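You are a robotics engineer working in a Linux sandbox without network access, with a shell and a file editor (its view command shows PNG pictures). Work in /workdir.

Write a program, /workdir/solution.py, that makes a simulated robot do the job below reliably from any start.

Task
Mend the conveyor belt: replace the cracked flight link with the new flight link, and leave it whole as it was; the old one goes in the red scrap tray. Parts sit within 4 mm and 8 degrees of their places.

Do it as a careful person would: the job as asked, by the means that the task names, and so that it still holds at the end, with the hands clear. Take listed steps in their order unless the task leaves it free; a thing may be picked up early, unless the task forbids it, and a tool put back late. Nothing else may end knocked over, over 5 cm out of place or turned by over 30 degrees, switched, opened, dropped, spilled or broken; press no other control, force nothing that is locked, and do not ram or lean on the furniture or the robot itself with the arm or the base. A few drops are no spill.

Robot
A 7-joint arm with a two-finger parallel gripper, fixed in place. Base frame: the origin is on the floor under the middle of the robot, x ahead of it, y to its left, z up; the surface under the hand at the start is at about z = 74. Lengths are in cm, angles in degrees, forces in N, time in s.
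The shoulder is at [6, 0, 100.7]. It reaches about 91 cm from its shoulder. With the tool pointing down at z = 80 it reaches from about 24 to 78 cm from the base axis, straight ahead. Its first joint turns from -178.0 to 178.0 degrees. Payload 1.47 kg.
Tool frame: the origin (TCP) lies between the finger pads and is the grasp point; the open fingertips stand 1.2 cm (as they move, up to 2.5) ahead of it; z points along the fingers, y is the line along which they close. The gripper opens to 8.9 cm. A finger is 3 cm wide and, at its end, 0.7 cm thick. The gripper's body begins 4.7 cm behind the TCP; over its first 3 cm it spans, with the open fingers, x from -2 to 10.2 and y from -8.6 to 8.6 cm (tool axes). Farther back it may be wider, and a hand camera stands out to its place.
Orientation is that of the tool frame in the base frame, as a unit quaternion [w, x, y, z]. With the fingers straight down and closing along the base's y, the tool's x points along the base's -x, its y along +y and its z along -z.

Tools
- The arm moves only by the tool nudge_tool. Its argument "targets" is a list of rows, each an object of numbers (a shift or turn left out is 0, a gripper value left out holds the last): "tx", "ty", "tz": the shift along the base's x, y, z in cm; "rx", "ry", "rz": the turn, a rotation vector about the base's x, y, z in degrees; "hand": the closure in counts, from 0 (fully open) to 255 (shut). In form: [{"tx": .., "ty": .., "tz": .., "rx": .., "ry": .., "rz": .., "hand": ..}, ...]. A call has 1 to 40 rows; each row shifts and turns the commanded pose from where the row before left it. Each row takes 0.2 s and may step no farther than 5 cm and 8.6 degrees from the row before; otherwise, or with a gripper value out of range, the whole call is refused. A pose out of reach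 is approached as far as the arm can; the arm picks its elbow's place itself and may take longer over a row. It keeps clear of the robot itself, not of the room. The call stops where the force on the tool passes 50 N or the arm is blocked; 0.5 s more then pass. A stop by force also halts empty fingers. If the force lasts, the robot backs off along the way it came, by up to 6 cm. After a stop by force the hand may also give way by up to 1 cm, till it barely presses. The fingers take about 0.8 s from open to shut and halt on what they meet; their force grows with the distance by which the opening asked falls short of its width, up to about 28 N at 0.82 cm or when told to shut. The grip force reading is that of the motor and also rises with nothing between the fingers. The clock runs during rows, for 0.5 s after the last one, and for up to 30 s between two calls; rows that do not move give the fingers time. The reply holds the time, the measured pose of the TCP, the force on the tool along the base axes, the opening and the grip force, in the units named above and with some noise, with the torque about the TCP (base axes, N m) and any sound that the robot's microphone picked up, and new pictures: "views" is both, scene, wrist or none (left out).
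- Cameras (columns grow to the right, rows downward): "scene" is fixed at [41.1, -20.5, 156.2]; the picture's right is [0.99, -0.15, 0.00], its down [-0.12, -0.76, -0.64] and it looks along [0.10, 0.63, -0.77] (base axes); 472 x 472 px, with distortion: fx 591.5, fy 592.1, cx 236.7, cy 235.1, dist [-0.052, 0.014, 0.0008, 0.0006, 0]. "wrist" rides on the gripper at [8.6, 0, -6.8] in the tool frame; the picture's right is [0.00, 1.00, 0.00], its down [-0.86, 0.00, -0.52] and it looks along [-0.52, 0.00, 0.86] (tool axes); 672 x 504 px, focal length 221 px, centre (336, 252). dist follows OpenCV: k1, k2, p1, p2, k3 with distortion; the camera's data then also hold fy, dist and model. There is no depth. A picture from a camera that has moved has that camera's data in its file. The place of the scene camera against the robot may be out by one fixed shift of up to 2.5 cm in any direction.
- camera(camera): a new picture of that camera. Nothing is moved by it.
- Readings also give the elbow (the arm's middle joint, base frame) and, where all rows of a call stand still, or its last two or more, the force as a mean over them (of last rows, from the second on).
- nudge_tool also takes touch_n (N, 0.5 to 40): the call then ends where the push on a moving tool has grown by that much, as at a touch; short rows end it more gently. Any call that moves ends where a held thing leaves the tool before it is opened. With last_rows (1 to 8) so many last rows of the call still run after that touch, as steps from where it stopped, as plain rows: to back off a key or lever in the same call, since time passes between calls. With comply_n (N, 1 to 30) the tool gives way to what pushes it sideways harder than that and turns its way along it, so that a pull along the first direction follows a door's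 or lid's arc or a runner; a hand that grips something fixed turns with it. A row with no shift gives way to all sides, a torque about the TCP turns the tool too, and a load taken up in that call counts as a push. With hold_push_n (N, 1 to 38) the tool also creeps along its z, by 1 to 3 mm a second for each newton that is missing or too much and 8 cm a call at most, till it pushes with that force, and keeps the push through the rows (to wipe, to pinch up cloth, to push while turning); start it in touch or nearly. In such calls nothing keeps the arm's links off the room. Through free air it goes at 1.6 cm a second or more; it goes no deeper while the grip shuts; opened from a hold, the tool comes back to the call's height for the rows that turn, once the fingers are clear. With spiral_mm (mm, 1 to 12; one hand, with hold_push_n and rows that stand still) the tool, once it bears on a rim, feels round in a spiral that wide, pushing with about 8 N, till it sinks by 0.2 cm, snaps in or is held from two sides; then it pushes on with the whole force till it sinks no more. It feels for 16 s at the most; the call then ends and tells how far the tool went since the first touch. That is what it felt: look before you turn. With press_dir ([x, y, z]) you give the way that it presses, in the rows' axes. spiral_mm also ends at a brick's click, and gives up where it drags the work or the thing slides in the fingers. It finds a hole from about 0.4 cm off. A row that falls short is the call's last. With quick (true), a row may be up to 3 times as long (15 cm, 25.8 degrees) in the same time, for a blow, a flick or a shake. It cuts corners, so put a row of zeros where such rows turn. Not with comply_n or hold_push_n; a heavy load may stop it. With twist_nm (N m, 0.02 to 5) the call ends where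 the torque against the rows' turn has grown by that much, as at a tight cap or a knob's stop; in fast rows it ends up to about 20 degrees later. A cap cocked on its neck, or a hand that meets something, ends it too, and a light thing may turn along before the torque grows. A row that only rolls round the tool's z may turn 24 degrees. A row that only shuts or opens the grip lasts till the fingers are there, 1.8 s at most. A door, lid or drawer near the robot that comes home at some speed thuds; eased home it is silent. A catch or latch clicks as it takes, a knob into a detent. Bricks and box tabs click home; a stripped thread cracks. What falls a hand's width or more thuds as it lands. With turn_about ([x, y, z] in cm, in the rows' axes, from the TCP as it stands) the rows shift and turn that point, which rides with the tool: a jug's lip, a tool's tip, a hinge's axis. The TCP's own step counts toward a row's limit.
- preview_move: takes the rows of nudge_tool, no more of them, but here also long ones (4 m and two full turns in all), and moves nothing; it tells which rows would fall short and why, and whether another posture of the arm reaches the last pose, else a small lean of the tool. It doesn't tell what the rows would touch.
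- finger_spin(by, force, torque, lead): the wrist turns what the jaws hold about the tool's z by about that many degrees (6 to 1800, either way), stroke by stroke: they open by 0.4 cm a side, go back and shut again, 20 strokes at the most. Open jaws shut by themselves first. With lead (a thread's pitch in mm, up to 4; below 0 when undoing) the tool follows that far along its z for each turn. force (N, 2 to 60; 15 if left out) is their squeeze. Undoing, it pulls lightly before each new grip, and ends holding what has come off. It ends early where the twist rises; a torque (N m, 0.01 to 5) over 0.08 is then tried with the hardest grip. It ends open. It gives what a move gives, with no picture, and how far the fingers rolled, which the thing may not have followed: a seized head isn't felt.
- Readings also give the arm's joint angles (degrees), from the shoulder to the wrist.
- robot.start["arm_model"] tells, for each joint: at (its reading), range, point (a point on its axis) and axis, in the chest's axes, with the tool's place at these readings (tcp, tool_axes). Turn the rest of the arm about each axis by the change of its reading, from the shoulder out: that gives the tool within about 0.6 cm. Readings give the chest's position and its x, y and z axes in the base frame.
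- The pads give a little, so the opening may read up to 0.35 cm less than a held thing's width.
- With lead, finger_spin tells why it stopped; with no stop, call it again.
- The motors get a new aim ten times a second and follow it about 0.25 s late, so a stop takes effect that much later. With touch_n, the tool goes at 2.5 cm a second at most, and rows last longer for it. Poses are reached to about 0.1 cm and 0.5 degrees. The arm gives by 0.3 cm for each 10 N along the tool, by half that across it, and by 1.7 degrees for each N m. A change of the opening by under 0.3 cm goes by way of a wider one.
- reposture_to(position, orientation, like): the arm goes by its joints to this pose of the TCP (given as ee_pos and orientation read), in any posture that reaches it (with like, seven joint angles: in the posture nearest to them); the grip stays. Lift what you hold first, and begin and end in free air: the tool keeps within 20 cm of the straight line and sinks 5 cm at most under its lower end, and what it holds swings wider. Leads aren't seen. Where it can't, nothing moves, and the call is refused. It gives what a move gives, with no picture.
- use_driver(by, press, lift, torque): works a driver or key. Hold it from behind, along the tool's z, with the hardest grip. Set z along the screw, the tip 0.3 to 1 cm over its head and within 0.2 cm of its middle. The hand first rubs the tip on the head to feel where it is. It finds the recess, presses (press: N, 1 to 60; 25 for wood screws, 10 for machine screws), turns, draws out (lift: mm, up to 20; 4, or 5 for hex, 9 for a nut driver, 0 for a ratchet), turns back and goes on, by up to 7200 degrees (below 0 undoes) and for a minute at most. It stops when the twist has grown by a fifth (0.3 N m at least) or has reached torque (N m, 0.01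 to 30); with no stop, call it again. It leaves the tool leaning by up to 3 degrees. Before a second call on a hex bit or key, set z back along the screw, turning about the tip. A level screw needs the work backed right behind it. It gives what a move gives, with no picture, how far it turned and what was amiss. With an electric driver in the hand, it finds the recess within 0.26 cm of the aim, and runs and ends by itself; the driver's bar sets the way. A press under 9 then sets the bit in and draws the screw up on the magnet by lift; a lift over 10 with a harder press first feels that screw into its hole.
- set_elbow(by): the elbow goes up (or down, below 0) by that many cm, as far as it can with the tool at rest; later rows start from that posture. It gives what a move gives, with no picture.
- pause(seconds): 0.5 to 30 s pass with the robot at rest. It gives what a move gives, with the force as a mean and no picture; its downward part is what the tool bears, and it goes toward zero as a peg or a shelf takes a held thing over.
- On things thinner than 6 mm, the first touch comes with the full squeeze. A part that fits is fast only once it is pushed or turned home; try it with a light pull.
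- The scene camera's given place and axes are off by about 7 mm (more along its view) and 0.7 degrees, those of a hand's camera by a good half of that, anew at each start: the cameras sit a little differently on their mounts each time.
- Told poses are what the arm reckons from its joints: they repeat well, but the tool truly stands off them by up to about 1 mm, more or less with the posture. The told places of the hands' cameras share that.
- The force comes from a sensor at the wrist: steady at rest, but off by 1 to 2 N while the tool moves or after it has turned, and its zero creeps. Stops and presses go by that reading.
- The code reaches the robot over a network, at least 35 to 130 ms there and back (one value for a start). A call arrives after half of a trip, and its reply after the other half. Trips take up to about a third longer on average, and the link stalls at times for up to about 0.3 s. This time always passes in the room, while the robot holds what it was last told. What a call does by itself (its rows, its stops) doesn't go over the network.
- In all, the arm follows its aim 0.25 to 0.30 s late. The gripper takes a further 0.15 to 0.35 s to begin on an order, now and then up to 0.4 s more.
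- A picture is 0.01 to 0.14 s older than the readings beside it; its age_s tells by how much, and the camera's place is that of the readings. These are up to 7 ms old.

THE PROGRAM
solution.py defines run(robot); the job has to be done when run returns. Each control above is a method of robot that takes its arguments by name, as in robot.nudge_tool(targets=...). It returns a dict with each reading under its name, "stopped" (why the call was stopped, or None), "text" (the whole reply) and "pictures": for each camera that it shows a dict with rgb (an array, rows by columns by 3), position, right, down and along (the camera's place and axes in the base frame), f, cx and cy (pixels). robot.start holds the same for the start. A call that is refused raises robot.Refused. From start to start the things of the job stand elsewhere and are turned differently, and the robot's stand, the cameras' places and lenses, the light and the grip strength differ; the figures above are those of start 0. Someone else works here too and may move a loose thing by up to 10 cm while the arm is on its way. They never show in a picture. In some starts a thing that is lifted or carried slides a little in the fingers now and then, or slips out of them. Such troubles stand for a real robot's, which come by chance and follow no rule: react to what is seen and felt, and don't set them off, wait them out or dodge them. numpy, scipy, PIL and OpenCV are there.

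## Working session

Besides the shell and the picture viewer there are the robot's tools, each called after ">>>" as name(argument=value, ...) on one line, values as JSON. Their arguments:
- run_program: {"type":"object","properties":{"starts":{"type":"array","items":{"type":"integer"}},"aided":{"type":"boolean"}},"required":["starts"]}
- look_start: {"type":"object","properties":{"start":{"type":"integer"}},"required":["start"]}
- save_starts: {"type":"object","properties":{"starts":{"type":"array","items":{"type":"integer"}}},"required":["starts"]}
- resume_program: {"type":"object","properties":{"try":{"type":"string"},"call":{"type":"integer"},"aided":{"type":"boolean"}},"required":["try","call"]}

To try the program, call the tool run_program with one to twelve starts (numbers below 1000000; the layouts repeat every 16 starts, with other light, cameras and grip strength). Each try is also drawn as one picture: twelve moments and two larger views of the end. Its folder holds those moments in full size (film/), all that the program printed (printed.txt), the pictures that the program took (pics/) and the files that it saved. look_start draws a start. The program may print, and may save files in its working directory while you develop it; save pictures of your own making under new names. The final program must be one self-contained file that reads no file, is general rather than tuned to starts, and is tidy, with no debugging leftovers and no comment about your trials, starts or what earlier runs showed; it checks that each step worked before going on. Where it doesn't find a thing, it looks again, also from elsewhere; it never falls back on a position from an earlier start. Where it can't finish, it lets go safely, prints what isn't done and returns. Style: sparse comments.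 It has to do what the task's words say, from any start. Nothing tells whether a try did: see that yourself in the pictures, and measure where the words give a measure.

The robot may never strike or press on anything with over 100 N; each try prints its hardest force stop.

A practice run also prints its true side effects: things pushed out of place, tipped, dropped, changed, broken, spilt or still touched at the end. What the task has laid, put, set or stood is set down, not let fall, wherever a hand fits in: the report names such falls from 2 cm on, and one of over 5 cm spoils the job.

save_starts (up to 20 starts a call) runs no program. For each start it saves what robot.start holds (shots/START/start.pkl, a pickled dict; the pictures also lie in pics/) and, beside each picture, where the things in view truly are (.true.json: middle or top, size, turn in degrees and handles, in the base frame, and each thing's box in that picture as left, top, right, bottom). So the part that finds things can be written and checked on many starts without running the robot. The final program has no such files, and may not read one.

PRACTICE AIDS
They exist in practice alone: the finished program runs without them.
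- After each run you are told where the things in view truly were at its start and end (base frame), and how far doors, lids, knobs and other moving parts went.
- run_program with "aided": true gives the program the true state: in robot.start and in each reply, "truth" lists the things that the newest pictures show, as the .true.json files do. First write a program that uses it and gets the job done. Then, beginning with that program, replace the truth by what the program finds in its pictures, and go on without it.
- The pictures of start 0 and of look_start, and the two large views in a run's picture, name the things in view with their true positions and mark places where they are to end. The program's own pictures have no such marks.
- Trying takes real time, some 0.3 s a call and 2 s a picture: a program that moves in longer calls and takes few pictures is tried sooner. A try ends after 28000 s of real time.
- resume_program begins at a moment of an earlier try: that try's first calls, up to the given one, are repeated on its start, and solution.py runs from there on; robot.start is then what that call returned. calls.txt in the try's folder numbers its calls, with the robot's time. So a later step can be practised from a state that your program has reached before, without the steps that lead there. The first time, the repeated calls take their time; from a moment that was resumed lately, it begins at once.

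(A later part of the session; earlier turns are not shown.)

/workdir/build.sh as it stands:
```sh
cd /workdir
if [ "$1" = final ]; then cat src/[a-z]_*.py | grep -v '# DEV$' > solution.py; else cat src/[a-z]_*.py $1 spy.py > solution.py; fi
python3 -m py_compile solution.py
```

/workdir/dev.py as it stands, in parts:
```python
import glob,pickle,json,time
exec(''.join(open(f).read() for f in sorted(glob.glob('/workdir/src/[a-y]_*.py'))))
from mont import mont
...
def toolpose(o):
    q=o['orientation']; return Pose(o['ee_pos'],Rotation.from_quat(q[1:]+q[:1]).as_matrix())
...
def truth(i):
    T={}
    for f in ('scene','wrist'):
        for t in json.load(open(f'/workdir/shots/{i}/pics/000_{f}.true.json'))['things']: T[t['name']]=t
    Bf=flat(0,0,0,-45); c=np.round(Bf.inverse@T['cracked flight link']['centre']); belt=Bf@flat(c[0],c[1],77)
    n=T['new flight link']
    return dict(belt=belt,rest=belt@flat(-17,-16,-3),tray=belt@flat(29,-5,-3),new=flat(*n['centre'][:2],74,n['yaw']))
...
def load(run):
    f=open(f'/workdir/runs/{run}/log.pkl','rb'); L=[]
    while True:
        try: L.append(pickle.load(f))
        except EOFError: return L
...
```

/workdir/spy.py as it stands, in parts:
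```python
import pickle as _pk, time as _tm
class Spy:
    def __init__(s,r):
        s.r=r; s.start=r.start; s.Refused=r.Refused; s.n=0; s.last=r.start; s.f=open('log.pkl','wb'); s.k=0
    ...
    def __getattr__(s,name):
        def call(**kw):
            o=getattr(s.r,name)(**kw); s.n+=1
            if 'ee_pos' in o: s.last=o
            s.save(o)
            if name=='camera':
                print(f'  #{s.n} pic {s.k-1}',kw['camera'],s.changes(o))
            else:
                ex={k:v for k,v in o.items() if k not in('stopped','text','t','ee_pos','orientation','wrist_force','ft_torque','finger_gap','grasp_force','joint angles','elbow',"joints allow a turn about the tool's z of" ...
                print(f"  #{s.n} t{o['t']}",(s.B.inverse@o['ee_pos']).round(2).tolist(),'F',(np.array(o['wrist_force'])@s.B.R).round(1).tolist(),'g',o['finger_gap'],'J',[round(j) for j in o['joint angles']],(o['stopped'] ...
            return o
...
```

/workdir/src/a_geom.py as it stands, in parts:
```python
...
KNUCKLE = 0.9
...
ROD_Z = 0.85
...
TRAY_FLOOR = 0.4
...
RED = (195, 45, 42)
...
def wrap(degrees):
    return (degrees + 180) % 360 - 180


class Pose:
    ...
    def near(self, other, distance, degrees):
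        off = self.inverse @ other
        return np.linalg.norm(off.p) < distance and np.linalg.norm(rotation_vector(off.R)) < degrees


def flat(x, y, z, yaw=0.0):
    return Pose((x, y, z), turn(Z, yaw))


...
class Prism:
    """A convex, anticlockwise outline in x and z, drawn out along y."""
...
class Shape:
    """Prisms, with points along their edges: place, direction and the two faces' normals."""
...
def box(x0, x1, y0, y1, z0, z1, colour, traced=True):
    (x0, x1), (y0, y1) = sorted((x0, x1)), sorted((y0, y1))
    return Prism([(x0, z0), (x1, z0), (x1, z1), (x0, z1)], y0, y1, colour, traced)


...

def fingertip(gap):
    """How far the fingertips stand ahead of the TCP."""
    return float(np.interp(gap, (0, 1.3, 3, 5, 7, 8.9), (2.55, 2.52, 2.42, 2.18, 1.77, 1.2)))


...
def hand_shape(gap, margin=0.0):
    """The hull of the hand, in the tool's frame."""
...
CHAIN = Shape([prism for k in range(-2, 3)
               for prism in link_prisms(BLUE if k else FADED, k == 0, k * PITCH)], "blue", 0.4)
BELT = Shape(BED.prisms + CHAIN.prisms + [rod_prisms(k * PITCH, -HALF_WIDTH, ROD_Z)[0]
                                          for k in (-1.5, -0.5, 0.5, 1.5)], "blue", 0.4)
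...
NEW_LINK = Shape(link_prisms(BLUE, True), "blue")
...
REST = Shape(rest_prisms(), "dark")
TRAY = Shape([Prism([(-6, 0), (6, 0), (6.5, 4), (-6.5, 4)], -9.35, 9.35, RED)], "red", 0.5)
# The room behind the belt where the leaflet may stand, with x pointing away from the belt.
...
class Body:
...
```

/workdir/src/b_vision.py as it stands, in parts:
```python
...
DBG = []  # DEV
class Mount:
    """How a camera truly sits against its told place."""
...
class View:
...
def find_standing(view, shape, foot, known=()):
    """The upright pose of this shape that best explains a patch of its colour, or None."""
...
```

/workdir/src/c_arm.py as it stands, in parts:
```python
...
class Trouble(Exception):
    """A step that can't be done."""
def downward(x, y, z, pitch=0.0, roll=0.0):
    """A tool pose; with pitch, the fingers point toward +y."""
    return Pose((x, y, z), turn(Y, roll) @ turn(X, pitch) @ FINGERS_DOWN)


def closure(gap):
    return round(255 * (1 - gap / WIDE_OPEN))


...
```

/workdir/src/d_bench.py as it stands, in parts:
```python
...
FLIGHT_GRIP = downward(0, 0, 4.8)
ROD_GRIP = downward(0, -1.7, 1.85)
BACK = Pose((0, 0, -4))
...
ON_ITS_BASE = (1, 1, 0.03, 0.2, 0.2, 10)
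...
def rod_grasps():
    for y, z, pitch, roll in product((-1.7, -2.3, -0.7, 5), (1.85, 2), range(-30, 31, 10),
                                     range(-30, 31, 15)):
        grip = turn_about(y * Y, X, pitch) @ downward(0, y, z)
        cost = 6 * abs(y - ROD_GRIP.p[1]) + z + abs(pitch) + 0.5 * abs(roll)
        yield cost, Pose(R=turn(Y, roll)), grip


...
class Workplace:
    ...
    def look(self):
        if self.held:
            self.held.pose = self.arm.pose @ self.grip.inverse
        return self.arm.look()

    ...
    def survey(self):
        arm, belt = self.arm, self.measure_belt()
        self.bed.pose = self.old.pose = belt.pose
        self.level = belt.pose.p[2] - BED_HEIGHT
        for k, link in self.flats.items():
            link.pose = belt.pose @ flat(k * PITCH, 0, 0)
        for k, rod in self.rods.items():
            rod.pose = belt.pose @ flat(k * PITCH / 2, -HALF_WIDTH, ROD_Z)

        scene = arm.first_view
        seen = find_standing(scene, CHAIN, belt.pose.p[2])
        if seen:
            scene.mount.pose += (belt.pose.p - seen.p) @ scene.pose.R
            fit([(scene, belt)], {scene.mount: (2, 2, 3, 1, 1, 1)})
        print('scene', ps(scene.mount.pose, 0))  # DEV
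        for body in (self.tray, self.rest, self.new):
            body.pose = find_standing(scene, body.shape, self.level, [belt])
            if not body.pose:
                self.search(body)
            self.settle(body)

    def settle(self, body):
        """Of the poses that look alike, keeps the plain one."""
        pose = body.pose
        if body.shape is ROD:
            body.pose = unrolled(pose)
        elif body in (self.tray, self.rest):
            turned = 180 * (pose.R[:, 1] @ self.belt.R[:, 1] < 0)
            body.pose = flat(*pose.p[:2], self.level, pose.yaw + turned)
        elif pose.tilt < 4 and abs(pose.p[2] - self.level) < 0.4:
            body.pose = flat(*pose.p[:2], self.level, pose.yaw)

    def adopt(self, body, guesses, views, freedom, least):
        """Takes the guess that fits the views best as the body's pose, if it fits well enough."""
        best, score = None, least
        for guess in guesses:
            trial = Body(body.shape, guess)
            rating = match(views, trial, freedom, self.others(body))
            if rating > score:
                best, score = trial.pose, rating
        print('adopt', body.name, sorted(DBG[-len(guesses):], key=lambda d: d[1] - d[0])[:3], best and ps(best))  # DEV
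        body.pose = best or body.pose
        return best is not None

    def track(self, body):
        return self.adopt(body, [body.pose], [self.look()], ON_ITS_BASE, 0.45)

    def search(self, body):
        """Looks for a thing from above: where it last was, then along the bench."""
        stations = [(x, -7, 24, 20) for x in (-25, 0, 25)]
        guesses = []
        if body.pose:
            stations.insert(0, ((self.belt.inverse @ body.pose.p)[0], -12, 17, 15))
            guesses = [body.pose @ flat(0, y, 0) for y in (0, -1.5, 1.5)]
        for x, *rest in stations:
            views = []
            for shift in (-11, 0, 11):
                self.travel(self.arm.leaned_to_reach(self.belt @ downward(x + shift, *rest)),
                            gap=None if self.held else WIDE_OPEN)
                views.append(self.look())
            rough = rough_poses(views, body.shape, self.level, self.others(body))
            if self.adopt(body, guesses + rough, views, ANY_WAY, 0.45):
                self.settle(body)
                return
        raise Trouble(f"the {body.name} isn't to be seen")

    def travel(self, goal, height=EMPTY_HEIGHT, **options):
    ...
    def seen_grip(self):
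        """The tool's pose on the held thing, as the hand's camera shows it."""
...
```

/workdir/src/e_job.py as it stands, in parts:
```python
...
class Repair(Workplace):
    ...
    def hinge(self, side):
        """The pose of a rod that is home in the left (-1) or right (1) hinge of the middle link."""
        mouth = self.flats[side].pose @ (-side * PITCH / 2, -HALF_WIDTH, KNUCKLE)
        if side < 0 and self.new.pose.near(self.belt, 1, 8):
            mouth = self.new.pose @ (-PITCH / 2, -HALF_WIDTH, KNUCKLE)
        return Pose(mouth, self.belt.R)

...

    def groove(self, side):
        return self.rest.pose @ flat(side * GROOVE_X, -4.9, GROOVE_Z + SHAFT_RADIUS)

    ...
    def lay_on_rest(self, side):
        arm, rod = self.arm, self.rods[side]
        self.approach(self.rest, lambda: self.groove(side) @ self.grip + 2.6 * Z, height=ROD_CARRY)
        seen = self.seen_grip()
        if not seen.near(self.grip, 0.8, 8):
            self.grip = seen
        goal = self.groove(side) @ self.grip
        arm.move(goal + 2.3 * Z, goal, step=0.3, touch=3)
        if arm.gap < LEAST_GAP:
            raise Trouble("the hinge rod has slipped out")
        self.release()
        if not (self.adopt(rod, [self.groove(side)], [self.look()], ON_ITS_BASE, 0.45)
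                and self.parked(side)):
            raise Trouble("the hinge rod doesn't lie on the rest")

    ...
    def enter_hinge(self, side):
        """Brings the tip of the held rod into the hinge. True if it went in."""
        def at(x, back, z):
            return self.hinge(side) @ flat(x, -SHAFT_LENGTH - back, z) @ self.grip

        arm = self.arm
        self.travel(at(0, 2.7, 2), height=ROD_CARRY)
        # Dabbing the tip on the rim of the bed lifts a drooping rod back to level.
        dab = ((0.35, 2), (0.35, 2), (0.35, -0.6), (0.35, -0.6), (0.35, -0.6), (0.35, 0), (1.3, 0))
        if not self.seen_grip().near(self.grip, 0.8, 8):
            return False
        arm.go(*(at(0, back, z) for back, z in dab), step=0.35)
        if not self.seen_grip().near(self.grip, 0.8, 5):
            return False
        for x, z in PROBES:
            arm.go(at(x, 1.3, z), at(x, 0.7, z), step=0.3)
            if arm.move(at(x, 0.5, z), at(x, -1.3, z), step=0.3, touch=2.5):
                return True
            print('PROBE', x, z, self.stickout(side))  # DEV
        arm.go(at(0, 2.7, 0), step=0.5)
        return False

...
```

>>> run_program(starts=[1,2,9,10,12,13], aided=true)

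```text
start 1: the program ran to its end; ended at 243 s after 131 calls; force stops 0; side effects: none; picture: runs/012_start1/film.png
truly, at the start (base frame, cm): flat belt link middle [43.1, 36.1, 77.9], turned -45.0 degrees; flat belt link middle [46.7, 32.5, 77.9], turned -45.0 degrees; flat belt link middle [53.7, 25.5, 77.9], turned -45.0 degrees; flat belt link middle [57.3, 21.9, 77.9], turned -45.0 degrees; new flight link middle [35.2, 60.7, 76.7], turned 122.0 degrees; white hinge rod middle [44.1, 33.5, 77.8], turned -45.0 degrees; white hinge rod middle [47.7, 30.0, 77.8], turned -45.0 degrees; white hinge rod middle [51.2, 26.5, 77.8], turned -45.0 degrees; white hinge rod middle [54.7, 22.9, 77.8], turned -45.0 degrees; cracked flight link middle [50.2, 29.0, 79.7], turned -45.0 degrees; scrap tray top [67.2, 5.0, 74.4], turned -45.0 degrees; red scrap tray middle [67.2, 5.0, 76.0], turned -45.0 degrees; rod rest middle [26.9, 29.7, 75.1], turned -45.0 degrees
truly, at the end (base frame, cm): flat belt link middle [43.1, 36.1, 77.9], turned -45.0 degrees; flat belt link middle [46.7, 32.6, 77.9], turned -45.0 degrees; flat belt link middle [53.8, 25.5, 77.9], turned -46.0 degrees; flat belt link middle [57.3, 21.9, 77.9], turned -45.0 degrees; new flight link middle [50.2, 29.1, 79.7], turned -45.0 degrees; white hinge rod middle [44.1, 33.6, 77.8], turned -45.0 degrees; white hinge rod middle [47.7, 30.1, 77.8], turned -45.0 degrees; white hinge rod middle [51.2, 26.6, 77.9], turned -46.0 degrees; white hinge rod middle [54.7, 22.9, 77.8], turned -45.0 degrees; cracked flight link middle [66.4, 5.0, 77.1], turned -45.0 degrees; scrap tray top [67.2, 5.0, 74.4], turned -45.0 degrees; rod rest middle [26.9, 29.7, 75.1], turned -45.0 degrees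; belt leaflet middle [70.6, 43.8, 87.3], turned -55.0 degrees; red scrap tray middle [67.2, 5.0, 76.0], turned -45.0 degrees

start 2: the program ran to its end; ended at 226 s after 123 calls; force stops 0; side effects: none; picture: runs/012_start2/film.png
truly, at the start (base frame, cm): flat belt link middle [43.1, 50.2, 77.9], turned -45.0 degrees; flat belt link middle [46.7, 46.7, 77.9], turned -45.0 degrees; flat belt link middle [53.7, 39.6, 77.9], turned -45.0 degrees; flat belt link middle [57.3, 36.1, 77.9], turned -45.0 degrees; new flight link middle [35.9, 64.5, 76.7], turned 11.0 degrees; white hinge rod middle [44.1, 47.7, 77.8], turned -45.0 degrees; white hinge rod middle [47.7, 44.2, 77.8], turned -45.0 degrees; white hinge rod middle [51.2, 40.6, 77.8], turned -45.0 degrees; white hinge rod middle [54.7, 37.1, 77.8], turned -45.0 degrees; cracked flight link middle [50.2, 43.2, 79.7], turned -45.0 degrees; scrap tray top [67.2, 19.1, 74.4], turned -45.0 degrees; red scrap tray middle [67.2, 19.1, 76.0], turned -45.0 degrees
truly, at the end (base frame, cm): flat belt link middle [43.1, 50.2, 77.9], turned -45.0 degrees; flat belt link middle [46.7, 46.7, 77.9], turned -45.0 degrees; flat belt link middle [53.8, 39.6, 77.9], turned -45.0 degrees; flat belt link middle [57.3, 36.0, 77.9], turned -45.0 degrees; new flight link middle [50.3, 43.1, 79.7], turned -45.0 degrees; white hinge rod middle [44.1, 47.7, 77.8], turned -45.0 degrees; white hinge rod middle [47.7, 44.2, 77.8], turned -45.0 degrees; white hinge rod middle [51.3, 40.6, 77.8], turned -45.0 degrees; white hinge rod middle [54.8, 37.0, 77.8], turned -45.0 degrees; cracked flight link middle [66.3, 19.1, 77.1], turned -45.0 degrees; scrap tray top [67.2, 19.1, 74.4], turned -45.0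 degrees; rod rest middle [26.9, 43.9, 75.1], turned -45.0 degrees; red scrap tray middle [67.2, 19.1, 76.0], turned -45.0 degrees; belt leaflet middle [73.6, 63.4, 87.3], turned -32.0 degrees

start 9: the program ran to its end; ended at 208 s after 108 calls; force stops 0; side effects: none; picture: runs/012_start9/film.png
truly, at the start (base frame, cm): flat belt link middle [43.1, 43.2, 77.9], turned -45.0 degrees; flat belt link middle [46.7, 39.6, 77.9], turned -45.0 degrees; flat belt link middle [53.7, 32.5, 77.9], turned -45.0 degrees; flat belt link middle [57.3, 29.0, 77.9], turned -45.0 degrees; new flight link middle [33.9, 58.5, 76.7], turned -139.0 degrees; white hinge rod middle [44.1, 40.6, 77.8], turned -45.0 degrees; white hinge rod middle [47.7, 37.1, 77.8], turned -45.0 degrees; white hinge rod middle [51.2, 33.6, 77.8], turned -45.0 degrees; white hinge rod middle [54.7, 30.0, 77.8], turned -45.0 degrees; cracked flight link middle [50.2, 36.1, 79.7], turned -45.0 degrees; scrap tray top [67.2, 12.0, 74.4], turned -45.0 degrees; red scrap tray middle [67.2, 12.0, 76.0], turned -45.0 degrees
truly, at the end (base frame, cm): flat belt link middle [43.1, 43.2, 77.9], turned -45.0 degrees; flat belt link middle [46.6, 39.8, 77.9], turned -45.0 degrees; flat belt link middle [53.7, 32.6, 77.9], turned -46.0 degrees; flat belt link middle [57.3, 29.0, 77.9], turned -45.0 degrees; new flight link middle [50.1, 36.2, 79.7], turned -46.0 degrees; white hinge rod middle [44.1, 40.7, 77.8], turned -45.0 degrees; white hinge rod middle [47.6, 37.3, 77.8], turned -45.0 degrees; white hinge rod middle [51.2, 33.7, 77.8], turned -46.0 degrees; white hinge rod middle [54.7, 30.0, 77.8], turned -45.0 degrees; cracked flight link middle [66.3, 12.1, 77.1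], turned -45.0 degrees; scrap tray top [67.2, 12.0, 74.4], turned -45.0 degrees; rod rest middle [26.9, 36.8, 75.1], turned -45.0 degrees; red scrap tray middle [67.2, 12.0, 76.0], turned -45.0 degrees; belt leaflet middle [74.8, 55.7, 87.3], turned -51.0 degrees

start 10: the program ran to its end; ended at 243 s after 127 calls; force stops 0; side effects: none; picture: runs/012_start10/film.png
truly, at the start (base frame, cm): flat belt link middle [46.6, 53.8, 77.9], turned -45.0 degrees; flat belt link middle [50.2, 50.2, 77.9], turned -45.0 degrees; flat belt link middle [57.3, 43.2, 77.9], turned -45.0 degrees; flat belt link middle [60.8, 39.6, 77.9], turned -45.0 degrees; new flight link middle [34.7, 67.0, 76.7], turned 52.0 degrees; white hinge rod middle [47.7, 51.2, 77.8], turned -45.0 degrees; white hinge rod middle [51.2, 47.7, 77.8], turned -45.0 degrees; white hinge rod middle [54.7, 44.2, 77.8], turned -45.0 degrees; white hinge rod middle [58.3, 40.6, 77.8], turned -45.0 degrees; cracked flight link middle [53.7, 46.7, 79.7], turned -45.0 degrees; scrap tray top [70.7, 22.7, 74.4], turned -45.0 degrees; rod rest middle [30.4, 47.4, 75.1], turned -45.0 degrees
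truly, at the end (base frame, cm): flat belt link middle [46.7, 53.7, 77.9], turned -44.0 degrees; flat belt link middle [50.4, 50.1, 77.9], turned -45.0 degrees; flat belt link middle [57.4, 43.1, 77.9], turned -45.0 degrees; flat belt link middle [60.9, 39.6, 77.9], turned -45.0 degrees; new flight link middle [53.9, 46.6, 79.7], turned -45.0 degrees; white hinge rod middle [47.8, 51.1, 77.9], turned -44.0 degrees; white hinge rod middle [51.4, 47.6, 77.8], turned -45.0 degrees; white hinge rod middle [54.9, 44.0, 77.8], turned -45.0 degrees; white hinge rod middle [58.4, 40.6, 77.8], turned -45.0 degrees; cracked flight link middle [69.8, 22.7, 77.1], turned -45.0 degrees; scrap tray top [70.7, 22.7, 74.4], turned -45.0 degrees; rod rest middle [30.4, 47.4, 75.1], turned -45.0 degrees; belt leaflet middle [73.2, 62.1, 87.3], turned -31.0 degrees; red scrap tray middle [70.7, 22.7, 76.0], turned -45.0 degrees

start 12: the program ran to its end; ended at 211 s after 110 calls; force stops 0; side effects: none; picture: runs/012_start12/film.png
truly, at the start (base frame, cm): flat belt link middle [39.6, 53.8, 77.9], turned -45.0 degrees; flat belt link middle [43.1, 50.2, 77.9], turned -45.0 degrees; flat belt link middle [50.2, 43.2, 77.9], turned -45.0 degrees; flat belt link middle [53.7, 39.6, 77.9], turned -45.0 degrees; new flight link middle [18.5, 62.6, 76.7], turned 132.0 degrees; white hinge rod middle [40.6, 51.2, 77.8], turned -45.0 degrees; white hinge rod middle [44.1, 47.7, 77.8], turned -45.0 degrees; white hinge rod middle [47.7, 44.2, 77.8], turned -45.0 degrees; white hinge rod middle [51.2, 40.6, 77.8], turned -45.0 degrees; cracked flight link middle [46.7, 46.7, 79.7], turned -45.0 degrees; scrap tray top [63.6, 22.7, 74.4], turned -45.0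 degrees; red scrap tray middle [63.6, 22.7, 76.0], turned -45.0 degrees
truly, at the end (base frame, cm): flat belt link middle [39.5, 53.8, 77.9], turned -45.0 degrees; flat belt link middle [43.0, 50.4, 77.9], turned -45.0 degrees; flat belt link middle [50.2, 43.2, 77.9], turned -45.0 degrees; flat belt link middle [53.7, 39.5, 77.9], turned -45.0 degrees; new flight link middle [46.6, 46.8, 79.7], turned -45.0 degrees; white hinge rod middle [40.5, 51.3, 77.8], turned -45.0 degrees; white hinge rod middle [44.1, 47.9, 77.8], turned -45.0 degrees; white hinge rod middle [47.6, 44.3, 77.9], turned -45.0 degrees; white hinge rod middle [51.2, 40.6, 77.8], turned -45.0 degrees; cracked flight link middle [62.8, 22.7, 77.1], turned -45.0 degrees; scrap tray top [63.6, 22.7, 74.4], turned -45.0 degrees; rod rest middle [23.1, 47.7, 75.1], turned -46.0 degrees; belt leaflet middle [72.6, 57.4, 87.3], turned -46.0 degrees; red scrap tray middle [63.6, 22.7, 76.0], turned -45.0 degrees

start 13: the program ran to its end; ended at 201 s after 108 calls; force stops 0; side effects: none; picture: runs/012_start13/film.png
truly, at the start (base frame, cm): flat belt link middle [39.6, 39.6, 77.9], turned -45.0 degrees; flat belt link middle [43.1, 36.1, 77.9], turned -45.0 degrees; flat belt link middle [50.2, 29.0, 77.9], turned -45.0 degrees; flat belt link middle [53.7, 25.5, 77.9], turned -45.0 degrees; new flight link middle [24.4, 55.5, 76.7], turned 34.0 degrees; white hinge rod middle [40.6, 37.1, 77.8], turned -45.0 degrees; white hinge rod middle [44.1, 33.5, 77.8], turned -45.0 degrees; white hinge rod middle [47.7, 30.0, 77.8], turned -45.0 degrees; white hinge rod middle [51.2, 26.5, 77.8], turned -45.0 degrees; cracked flight link middle [46.7, 32.5, 79.7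], turned -45.0 degrees; scrap tray top [63.6, 8.5, 74.4], turned -45.0 degrees; rod rest middle [23.3, 33.2, 75.1], turned -45.0 degrees; red scrap tray middle [63.6, 8.5, 76.0], turned -45.0 degrees
truly, at the end (base frame, cm): flat belt link middle [39.5, 39.7, 77.9], turned -45.0 degrees; flat belt link middle [43.0, 36.2, 77.9], turned -45.0 degrees; flat belt link middle [50.1, 29.2, 77.9], turned -45.0 degrees; flat belt link middle [53.7, 25.5, 77.9], turned -45.0 degrees; new flight link middle [46.5, 32.7, 79.7], turned -45.0 degrees; white hinge rod middle [40.5, 37.2, 77.8], turned -45.0 degrees; white hinge rod middle [44.0, 33.7, 77.8], turned -45.0 degrees; white hinge rod middle [47.6, 30.2, 77.8], turned -45.0 degrees; white hinge rod middle [51.1, 26.6, 77.9], turned -45.0 degrees; cracked flight link middle [62.8, 8.6, 77.1], turned -45.0 degrees; scrap tray top [63.6, 8.5, 74.4], turned -45.0 degrees; rod rest middle [23.3, 33.3, 75.1], turned -45.0 degrees; red scrap tray middle [63.6, 8.5, 76.0], turned -45.0 degrees; belt leaflet middle [70.7, 51.4, 87.3], turned -57.0 degrees
```

```bash
cd /workdir && cat > sum.sh <<'E'
# usage: sum.sh 012 [regex]
for r in /workdir/runs/$1_*; do echo "== $(basename $r)"; grep -E "${2:-MISHAP|PROBE|RUB|spot|INJECT}|mended|Stopped|Error" $r/printed.txt | sed -E 's/ +/ /g' | cut -c1-130; done
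E
chmod +x sum.sh; ./sum.sh 012 'MISHAP|PROBE|RUB|spot|PECK|PUSH|HOME'
```

```text
== 012_start1
MISHAP something is in the way of the hinge rod
MISHAP the cracked link doesn't lie in the tray
PECK [0.01 0.09 1.63] [ 0.03 -0.13 -0.14]
RUB [0.07 0.03 0.02] [-0.18 0.02 -0.26]
PUSH [ 0.03 0.11 -0.02] [ 0.02 -0.26 -0.28]
HOME -0.0863549514554407
PUSH [ 0.03 -0.04 -0.07] [-0.53 0.22 0.13]
HOME -0.036849916277930106
The belt is mended.
== 012_start10
spot [-24.99 68.03 74. ] [ 0. 0. 104.18]
PECK [-0.01 0.03 -0.01] [-0.24 0.06 -0.04]
PUSH [ 0.03 0.06 -0.04] [ 0.06 -0.15 -0.27]
HOME -0.03718708241120794
PUSH [ 0.02 0.07 -0.06] [-0.39 -0.34 -0.17]
HOME -0.025990856616630253
The belt is mended.
== 012_start12
PECK [-0.01 0.02 -0.03] [-0.12 -0.06 -0.16]
PUSH [-0.04 0.1 -0.05] [-0.06 0.15 0.09]
HOME -0.06824410821176485
PROBE 0 0 11.679468526399482
PUSH [-0.02 0.06 0.01] [-0.09 -0.21 -0.17]
HOME -0.09642076670706246
The belt is mended.
== 012_start13
PECK [-0.01 0.03 0.02] [-0.3 0.07 0.08]
PUSH [-0.02 0.09 -0.02] [-0.06 0.15 0.02]
HOME -0.09214638682716725
PUSH [-0.02 0.04 -0.02] [-0.34 -0.23 -0.34]
HOME -0.07275403400802105
The belt is mended.
== 012_start2
spot [-19.03 66.03 74.01] [ 0. 0. 55.25]
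PECK [ 0.07 -0.01 0.02] [ 0.02 -0.09 0.04]
PROBE 0 0 11.535644815970834
PUSH [0.03 0.14 0.09] [0.15 0.06 0.01]
HOME -0.17653016608806382
PROBE 0 0 11.462937555861295
PUSH [-0.02 0.06 -0.07] [-0.21 0.09 -0.25]
HOME -0.05376075223572485
The belt is mended.
== 012_start9
PECK [0.03 0. 0.02] [0.08 0.27 0.03]
PUSH [-0.01 0.13 0.03] [-0.17 0.19 -0.25]
HOME -0.10240282404915035
PUSH [-0.05 0.02 -0.04] [-0.26 -0.02 0.21]
HOME -0.05981877803650093
The belt is mended.
```

```bash
cd /workdir
c(){ sed -E 's/ J \[[^]]*\]//; s/flat \[[^ ]* [^ ]* [^ ]*//g; s/stopped in row ([0-9]+): the force.*/TOUCH\1/; s/ +/ /g' | cut -c1-150; }
grep -B7 -A0 MISHAP runs/012_start1/printed.txt | c; grep -A12 'MISHAP the cr' runs/012_start1/printed.txt | grep adopt | c; echo; grep -B11 -A3 PROBE runs/012_start2/printed.txt | c; echo; for n in 'hinge rod' 'rod rest' 'scrap tray' 'cracked' 'new link'; do echo $n; cat runs/012*/printed.txt | grep "adopt $n" | sed -E 's/.*\[\(([0-9.]+), ([0-9.]+)\).*/\1-\2/' | sort | head -12 | tr '\n' ' '; echo; done
```

```text
STEP draw the right hinge rod
 #29 t51.2 [17.53, 48.42, 84.72] F [0.3, -0.3, 0.0] g 2.44 
 #30 pic 13 wrist 
adopt hinge rod [(0.76, 0.0)] [17.41 50.11 77.87] [0. 0. 1.33]
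grasp hinge rod [ 0. -1.7 1.85] [0. 0. 0.]
 #31 t52.3 [17.32, 48.39, 83.73] F [-0.1, -0.4, -0.3] g 2.44 
 #32 t54.5 [17.58, 48.51, 81.22] F [-0.1, 0.3, -0.3] g 2.44 TOUCH8
MISHAP something is in the way of the hinge rod
--
adopt cracked link [(0.85, 0.0), (0.83, 0.0), (0.82, 0.0)] [43.05 50.42 79.23] [-0.06 -0.18 0.34]
held [ 0.03 -0.03 4.7 ] [ 0.59 -0.04 0.05]
 #65 t114.7 [43.4, 50.59, 79.2] F [0.0, 0.0, 0.0] g 0.8 TOUCH20
 #66 t116.4 [43.41, 50.58, 79.2] F [0.1, -0.1, 0.1] g 2.04 
 #67 t117.8 [43.32, 50.49, 83.19] F [-0.1, -0.1, -0.2] g 2.04 
 #68 pic 25 wrist crack[43.42, 50.49, 77.1]y0t0
adopt cracked link [(0.44, 0.0)] None
MISHAP the cracked link doesn't lie in the tray
adopt cracked link [(0.87, 0.0), (0.67, 0.1), (0.61, 0.11)] [43.42 50.57 74.4 ] [-0.06 -0.52 -0.16]

 #89 t157.3 [-10.0, 43.4, 77.79] F [0.2, -0.1, 0.2] g 1.29 
 #90 t160.0 [7.65, 43.7, 81.76] F [0.4, -0.1, 0.1] g 1.29 
 #91 pic 30 wrist white[7.71, 50.28, 79.7]y0t89
adopt hinge rod [(0.96, 0.03), (0.96, 0.03), (0.96, 0.03)] [ 7.65 45.01 79.53] [-3.24 -0.21 -0.41]
held [ 0.02 -1.43 2.16] [3.05 0.05 0.33]
 #92 t165.7 [7.61, 45.0, 79.75] F [0.2, -0.1, -0.1] g 1.29 
 #93 pic 31 wrist white[7.64, 51.62, 77.8]y0t89
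adopt hinge rod [(0.96, 0.03), (0.95, 0.03), (0.95, 0.03)] [ 7.58 46.4 77.57] [-2.27 0.07 -0.33]
held [ 0.03 -1.48 2.12] [2.31 0.04 0.25]
 #94 t167.3 [7.74, 45.66, 79.74] F [0.2, -0.1, 0.2] g 1.29 
 #95 t169.0 [7.58, 46.73, 79.73] F [0.0, -0.1, -0.8] g 1.29 TOUCH6
PROBE 0 0 11.535644815970834
 #96 t171.3 [7.62, 45.64, 80.12] F [0.3, -0.3, -0.3] g 1.29 
 #97 t173.5 [7.64, 47.68, 80.0] F [-0.2, 0.5, -0.4] g 1.29 
 #98 t180.5 [7.69, 58.39, 79.85] F [-0.1, -0.6, 0.2] g 1.29 
--
 #108 t195.5 [-14.06, 43.45, 77.77] F [0.0, -0.1, 0.0] g 1.29 
 #109 t198.3 [2.48, 43.73, 81.77] F [-0.3, -0.1, -0.2] g 1.29 
 #110 pic 35 wrist white[2.55, 50.35, 79.9]y-1t90
adopt hinge rod [(0.97, 0.04), (0.96, 0.04), (0.96, 0.04)] [ 2.47 45.12 79.58] [-2.17 -0.39 -0.65]
held [ 0.05 -1.46 2.13] [2.04 0.07 0.42]
 #111 t203.9 [2.48, 45.26, 79.8] F [-0.1, -0.1, -0.1] g 1.29 
 #112 pic 36 wrist white[2.47, 51.83, 77.9]y0t90
adopt hinge rod [(0.97, 0.04), (0.96, 0.04), (0.96, 0.04)] [ 2.42 46.66 77.65] [-1.92 0.27 -0.01]
held [ 0.05 -1.47 2.1 ] [2.05 0.05 0.3 ]
 #113 t205.4 [2.52, 45.76, 79.77] F [0.1, -0.1, 0.0] g 1.29 
 #114 t207.2 [2.5, 46.93, 79.73] F [-0.2, 0.2, -0.3] g 1.29 TOUCH6
PROBE 0 0 11.462937555861295
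 #115 t209.6 [2.51, 45.79, 80.03] F [-0.1, -0.4, -0.1] g 1.29 
 #116 t211.8 [2.45, 47.81, 80.09] F [0.4, 0.2, -0.7] g 1.29 
 #117 t218.8 [2.47, 58.46, 79.7] F [-0.6, -4.0, 1.5] g 1.29 

hinge rod
0.58-0.02 0.59-0.01 0.59-0.01 0.59-0.01 0.61-0.01 0.61-0.01 0.61-0.01 0.62-0.01 0.62-0.01 0.63-0.0 0.65-0.01 0.66-0.0 
rod rest
0.77-0.01 0.79-0.01 0.79-0.03 0.82-0.01 0.88-0.01 0.89-0.0 0.89-0.01 0.89-0.01 0.9-0.0 0.9-0.01 0.95-0.03 0.96-0.01 
scrap tray
0.96-0.0 0.96-0.0 0.96-0.0 0.96-0.0 0.96-0.0 0.96-0.0 
cracked
0.44-0.0 0.46-0.0 0.51-0.0 0.52-0.0 0.53-0.0 0.53-0.0 0.55-0.0 0.55-0.0 0.57-0.0 0.58-0.0 0.6-0.0 0.61-0.0 
new link
0.04-0.6 0.6-0.01 0.6-0.01 0.63-0.0 0.65-0.01 0.66-0.0 0.66-0.0 0.68-0.01 0.73-0.0 0.76-0.0 0.77-0.0 0.79-0.0 
```

```bash
cd /workdir && cat > c.sh <<'E'
sed -E 's/ J \[[^]]*\]//; s/flat \[[^ ]* [^ ]* [^ ]*//g; s/stopped in row ([0-9]+): the force.*/TOUCH\1/; s/ +/ /g; s/\), \(.*\)\]/)]/' | cut -c1-${1:-150}
E
chmod +x c.sh; grep -E 'adopt rod rest|held.*|rod r|STEP' runs/012_start12/printed.txt | ./c.sh 130 | head -12;  grep -A14 'STEP push the right' runs/012_start12/printed.txt | ./c.sh 130; grep -A14 'STEP push the left' runs/012_start12/printed.txt | ./c.sh 130
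```

```text
STEP find the belt and its parts
STEP draw the left hinge rod
adopt rod rest [(0.96, 0.01)] [-17.11 50.03 73.89] [-0.08 0.06 -0.07]
held [ 0.11 -1.77 1.6 ] [ 0.62 -0. 0.07]
STEP draw the right hinge rod
adopt rod rest [(0.95, 0.03)] [-17.11 50.04 73.9 ] [-0.16 -0. -0.09]
held [ 0.11 -1.79 1.61] [ 0.14 -0.03 -0.35]
STEP put the cracked link in the scrap tray
held [ 0.06 -0.07 4.81] [ 0.72 -0.45 0.18]
held [ 0.05 -0.04 5.33] [ 0.46 -0.42 0.15]
STEP set the new link in the belt
held [ 0.04 -0.01 4.89] [ 0.24 0.73 -0.13]
STEP push the right hinge rod home
 #74 t139.7 [-15.27, 43.42, 82.64] F [-0.1, 0.1, -0.3] g 2.36 
 #75 pic 27 wrist 
adopt hinge rod [(0.97, 0.01)] [-15.24 45.14 75.83] [-0.13 0. 0.13]
grasp hinge rod [-0. -1.7 1.85] [0. 0. 0.]
 #76 t140.9 [-15.17, 43.43, 81.7] F [0.4, 0.1, 0.2] g 2.36 
 #77 t143.4 [-15.32, 43.45, 77.69] F [-0.1, 0.2, 0.2] g 2.36 
 #78 t145.4 [-15.33, 43.46, 77.7] F [-0.0, 0.1, 0.1] g 1.27 
 #79 t148.2 [2.57, 43.69, 81.6] F [-0.4, 0.1, -0.3] g 1.27 
 #80 pic 28 wrist white[-19.45, 50.13, 75.9]y0t90 white[2.55, 50.2, 79.8]y0t90 rod r[-17.39, 50.06, 75.1]y-1t0
adopt hinge rod [(0.95, 0.05)] [ 2.45 45.15 79.48] [-1.45 0.07 -0.31]
held [ 0.13 -1.51 2.08] [ 1.35 -0.02 0.34]
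 #81 t153.7 [2.61, 45.16, 79.66] F [-0.4, 0.1, -0.2] g 1.27 
 #82 pic 29 wrist white[2.55, 51.76, 77.9]y0t90
adopt hinge rod [(0.94, 0.05)] [ 2.5 46.67 77.59] [-0.94 0.05 -0.15]
STEP push the left hinge rod home
 #91 t174.2 [-19.28, 43.41, 82.77] F [0.2, 0.1, -0.4] g 2.43 
 #92 pic 32 wrist 
adopt hinge rod [(0.93, 0.01)] [-19.55 45.21 75.82] [-0.06 0.06 -0.16]
grasp hinge rod [-0. -1.7 1.85] [0. 0. 0.]
 #93 t175.3 [-19.57, 43.49, 81.6] F [-0.3, 0.4, 0.0] g 2.43 
 #94 t177.9 [-19.59, 43.54, 77.7] F [0.6, -0.3, 0.2] g 2.43 
 #95 t179.7 [-19.59, 43.54, 77.69] F [0.5, -0.1, 0.3] g 1.27 
 #96 t182.5 [-2.67, 43.82, 81.68] F [0.4, -0.6, 0.3] g 1.27 
 #97 pic 33 wrist white[-2.69, 50.35, 79.8]y0t90
adopt hinge rod [(0.94, 0.05)] [-2.76 45.23 79.58] [-1.77 -0.31 -0.52]
held [ 0.12 -1.48 2.05] [ 1.64 -0. 0.29]
 #98 t188.1 [-2.69, 45.22, 79.55] F [0.2, 0.2, 0.0] g 1.27 
 #99 pic 34 wrist white[-2.69, 51.76, 77.8]y0t90
adopt hinge rod [(0.93, 0.05)] [-2.82 46.65 77.47] [-1.52 0.25 -0.33]
```

```bash
cd /workdir && python3 - <<'E'
def sub(f,a,b):
    s=open(f).read(); assert a in s,a; open(f,'w').write(s.replace(a,b))
A,D,J='src/a_geom.py','src/d_bench.py','src/e_job.py'
sub(A,'''def fingertip(gap):''','''def tray_prisms():
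    section = [(-6, 0), (6, 0), (6.5, 4), (-6.5, 4)]
    walls = ([(-6, 0), (-5.7, 0), (-6.2, 4), (-6.5, 4)], [(5.7, 0), (6, 0), (6.5, 4), (6.2, 4)])
    return ([Prism(wall, -9.35, 9.35, RED) for wall in walls]
            + [Prism(section, *span, RED) for span in ((-9.35, -9.05), (9.05, 9.35))]
            + [box(-5.9, 5.9, -9.2, 9.2, 0, TRAY_FLOOR, RED, traced=False)])


def fingertip(gap):''')
sub(A,'Shape([Prism([(-6, 0), (6, 0), (6.5, 4), (-6.5, 4)], -9.35, 9.35, RED)], "red", 0.5)','Shape(tray_prisms(), "red", 0.5)')
sub(D,'downward(0, -1.7, 1.85)','downward(0, -1.8, 1.85)')
sub(D,'product((-1.7, -2.3','product((-1.8, -2.3')
sub(D,'''        body.pose = best or body.pose
        return best is not None

    def track(self, body):
        return self.adopt(body, [body.pose], [self.look()], ON_ITS_BASE, 0.45)
''','''        if best:
            body.pose = best
            if body is not self.held:
                self.settle(body)
        return best is not None

    def track(self, body):
        return self.adopt(body, [body.pose], [self.look()], ON_ITS_BASE, 0.38)
''')
sub(D,'''                self.settle(body)
                return
        raise Trouble(f"the {body.name} isn't to be seen")''','''                return
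        raise Trouble(f"the {body.name} isn't to be seen")''')
sub(J,'''    def groove(self, side):''','''    def settle(self, body):
        super().settle(body)
        for side in (-1, 1):
            stickout = self.stickout(side) if body is self.rods[side] else None
            if stickout is not None and stickout < 5:
                body.pose = self.hinge(side) @ flat(0, -max(stickout, 0), ROD_Z - KNUCKLE)

    def groove(self, side):''')
sub(J,'''        dab = ((0.35, 2), (0.35, 2), (0.35, -0.6), (0.35, -0.6), (0.35, -0.6), (0.35, 0), (1.3, 0))''','''        dab = [(0.35, z) for z in (2, 2, -0.75, -0.75, -0.75, 0)] + [(1.3, 0)]''')
sub(J,'''        if not self.seen_grip().near(self.grip, 0.8, 5):
            return False
''','''        seen = self.seen_grip()
        if not seen.near(self.grip, 0.8, 5):
            return False
        self.grip += X * seen.p[0]
''')
sub(J,"step=0.3, touch=2.5):\n                return True","step=0.3, touch=3.5):\n                return True")
sub('spy.py','''            o=getattr(s.r,name)(**kw); s.n+=1
''','''            o=s.slip(kw) if name=='nudge_tool' else None
            if o is None: o=getattr(s.r,name)(**kw)
            s.n+=1
''')
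sub('spy.py','''    seen=[]
''','''    seen=[]; hand=0; rng=None; slips=0
    def slip(s,kw):
        rows=kw['targets']; was=s.hand; s.hand=rows[0].get('hand',s.hand)
        if not SLIP or was!=255 or s.hand!=255 or s.last['finger_gap']<.4 or s.slips>=MAXSLIP: return
        if not WHICH[0]<s.last['finger_gap']<WHICH[1]: return
        if s.rng is None: s.rng=np.random.default_rng(int(np.asarray(s.start['pictures']['scene']['rgb']).sum())+SEED)
        d=np.linalg.norm([[r.get(k,0) for k in ('tx','ty','tz')] for r in rows],axis=1)
        if s.rng.random()>SLIP*d.sum()/25: return
        k=int(s.rng.choice(len(rows),p=d/d.sum())); k=max(0,k-2); s.slips+=1
        rows=[dict(r) for r in rows[:k+6]]; rows[k]['hand']=closure(s.last['finger_gap']+.5)
        s.r.nudge_tool(**{**kw,'targets':rows}); s.n+=1
        o=s.r.nudge_tool(targets=[{'hand':255},{},{}]); o['stopped']='the held thing left the tool' if o['finger_gap']<.3 else None
        print('INJECT',k,len(d),o['finger_gap']); return o
''')
sub('spy.py','import pickle as _pk, time as _tm\n','import pickle as _pk, time as _tm\nSLIP,MAXSLIP,SEED,WHICH=globals().get("CFG",(0,0,0,(0,9)))\n')
E
cat > sub.py <<'E'
def sub(f,a,b):
    s=open(f).read(); assert a in s,a; open(f,'w').write(s.replace(a,b))
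A,B,C,D,J=('/workdir/src/'+n+'.py' for n in ('a_geom','b_vision','c_arm','d_bench','e_job'))
E
cat > t_coarse.py <<'E'
from dev import *
import sys
for i in map(int,sys.argv[1:]):
    s=pickle.load(open(f'shots/{i}/start.pkl','rb')); T=truth(i)
    v=View(s['pictures']['scene'],Mount(),[Body(hand_shape(s['finger_gap'],.2),toolpose(s))]); DBG.clear()
    b=find_standing(v,CHAIN,77); k=[Body(BELT,b)] if b else []
    r=[b]+[find_standing(v,sh,74,k) for sh in (TRAY,REST,NEW_LINK)]
    print(i,*[f"{n}:{np.linalg.norm(p.p-T[n].p):.1f}/{(wrap((p.yaw-T[n].yaw)*m)/m):.0f}" if p else n+':NONE' for n,p,m in zip(('belt','tray','rest','new'),r,(1,2,2,1))],[d[:2] for d in DBG])
E
python3 t_coarse.py $(seq 0 15); echo 'CFG=(0.6,5,0,(0,9))' > cfg.py; ./build.sh cfg.py
```

```text
0 belt:0.9/1 tray:1.1/0 rest:1.1/0 new:1.2/0 [[1.81, 1.41], [1.81, 1.81], [1.67, 1.67], [1.88, 1.47]]
1 belt:0.4/-0 tray:0.3/-1 rest:0.5/-0 new:0.6/-0 [[1.78, 1.34], [1.84, 1.84], [1.74, 1.74], [1.75, 0.89]]
2 belt:2.0/1 tray:2.7/0 rest:1.5/1 new:1.5/0 [[1.76, 1.31], [1.65, 1.64], [1.74, 1.74], [1.91, 1.52]]
3 belt:3.3/-0 tray:4.7/0 rest:2.3/0 new:2.3/-0 [[1.73, 1.33], [1.77, 1.77], [1.72, 1.72], [1.89, 1.44]]
4 belt:0.6/-0 tray:1.1/-0 rest:0.2/-0 new:0.6/-1 [[1.78, 1.36], [1.83, 1.83], [1.77, 1.77], [1.82, 0.93]]
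5 belt:0.7/-0 tray:1.0/-1 rest:0.9/-0 new:0.7/-0 [[1.8, 1.36], [1.85, 1.85], [1.73, 1.73], [1.89, 1.13]]
6 belt:2.1/0 tray:1.5/0 rest:2.5/0 new:2.8/-0 [[1.79, 1.42], [1.79, 1.79], [1.65, 1.65], [1.79, 1.32]]
7 belt:1.7/-1 tray:1.1/-1 rest:1.8/-1 new:2.4/-1 [[1.78, 1.4], [1.79, 1.79], [1.71, 1.71], [1.82, 1.44]]
8 belt:1.1/-0 tray:1.4/0 rest:1.0/0 new:1.0/0 [[1.84, 1.36], [1.85, 1.85], [1.76, 1.76], [1.87, 0.87]]
9 belt:1.9/-1 tray:2.8/-1 rest:1.4/-1 new:1.2/-1 [[1.77, 1.36], [1.87, 1.87], [1.77, 1.77], [1.89, 1.21]]
10 belt:1.7/-0 tray:1.3/0 rest:1.8/-0 new:2.2/0 [[1.75, 1.39], [1.87, 1.87], [1.66, 1.66], [1.76, 1.38]]
11 belt:2.1/0 tray:2.4/1 rest:1.6/1 new:1.9/0 [[1.75, 1.35], [1.79, 1.79], [1.75, 1.75], [1.77, 0.85]]
12 belt:1.7/0 tray:0.7/0 rest:2.0/0 new:2.5/0 [[1.7, 1.35], [1.69, 1.69], [1.58, 1.58], [1.81, 1.45]]
13 belt:1.2/-0 tray:1.2/-0 rest:0.9/-0 new:1.2/-0 [[1.66, 1.38], [1.78, 1.78], [1.72, 1.72], [1.9, 1.44]]
14 belt:1.5/-0 tray:2.0/-0 rest:1.3/-0 new:1.0/-0 [[1.78, 1.36], [1.85, 1.85], [1.71, 1.71], [1.76, 0.85]]
15 belt:0.9/0 tray:0.2/-0 rest:1.1/0 new:1.6/-1 [[1.66, 1.43], [1.78, 1.78], [1.56, 1.56], [1.77, 1.41]]
```

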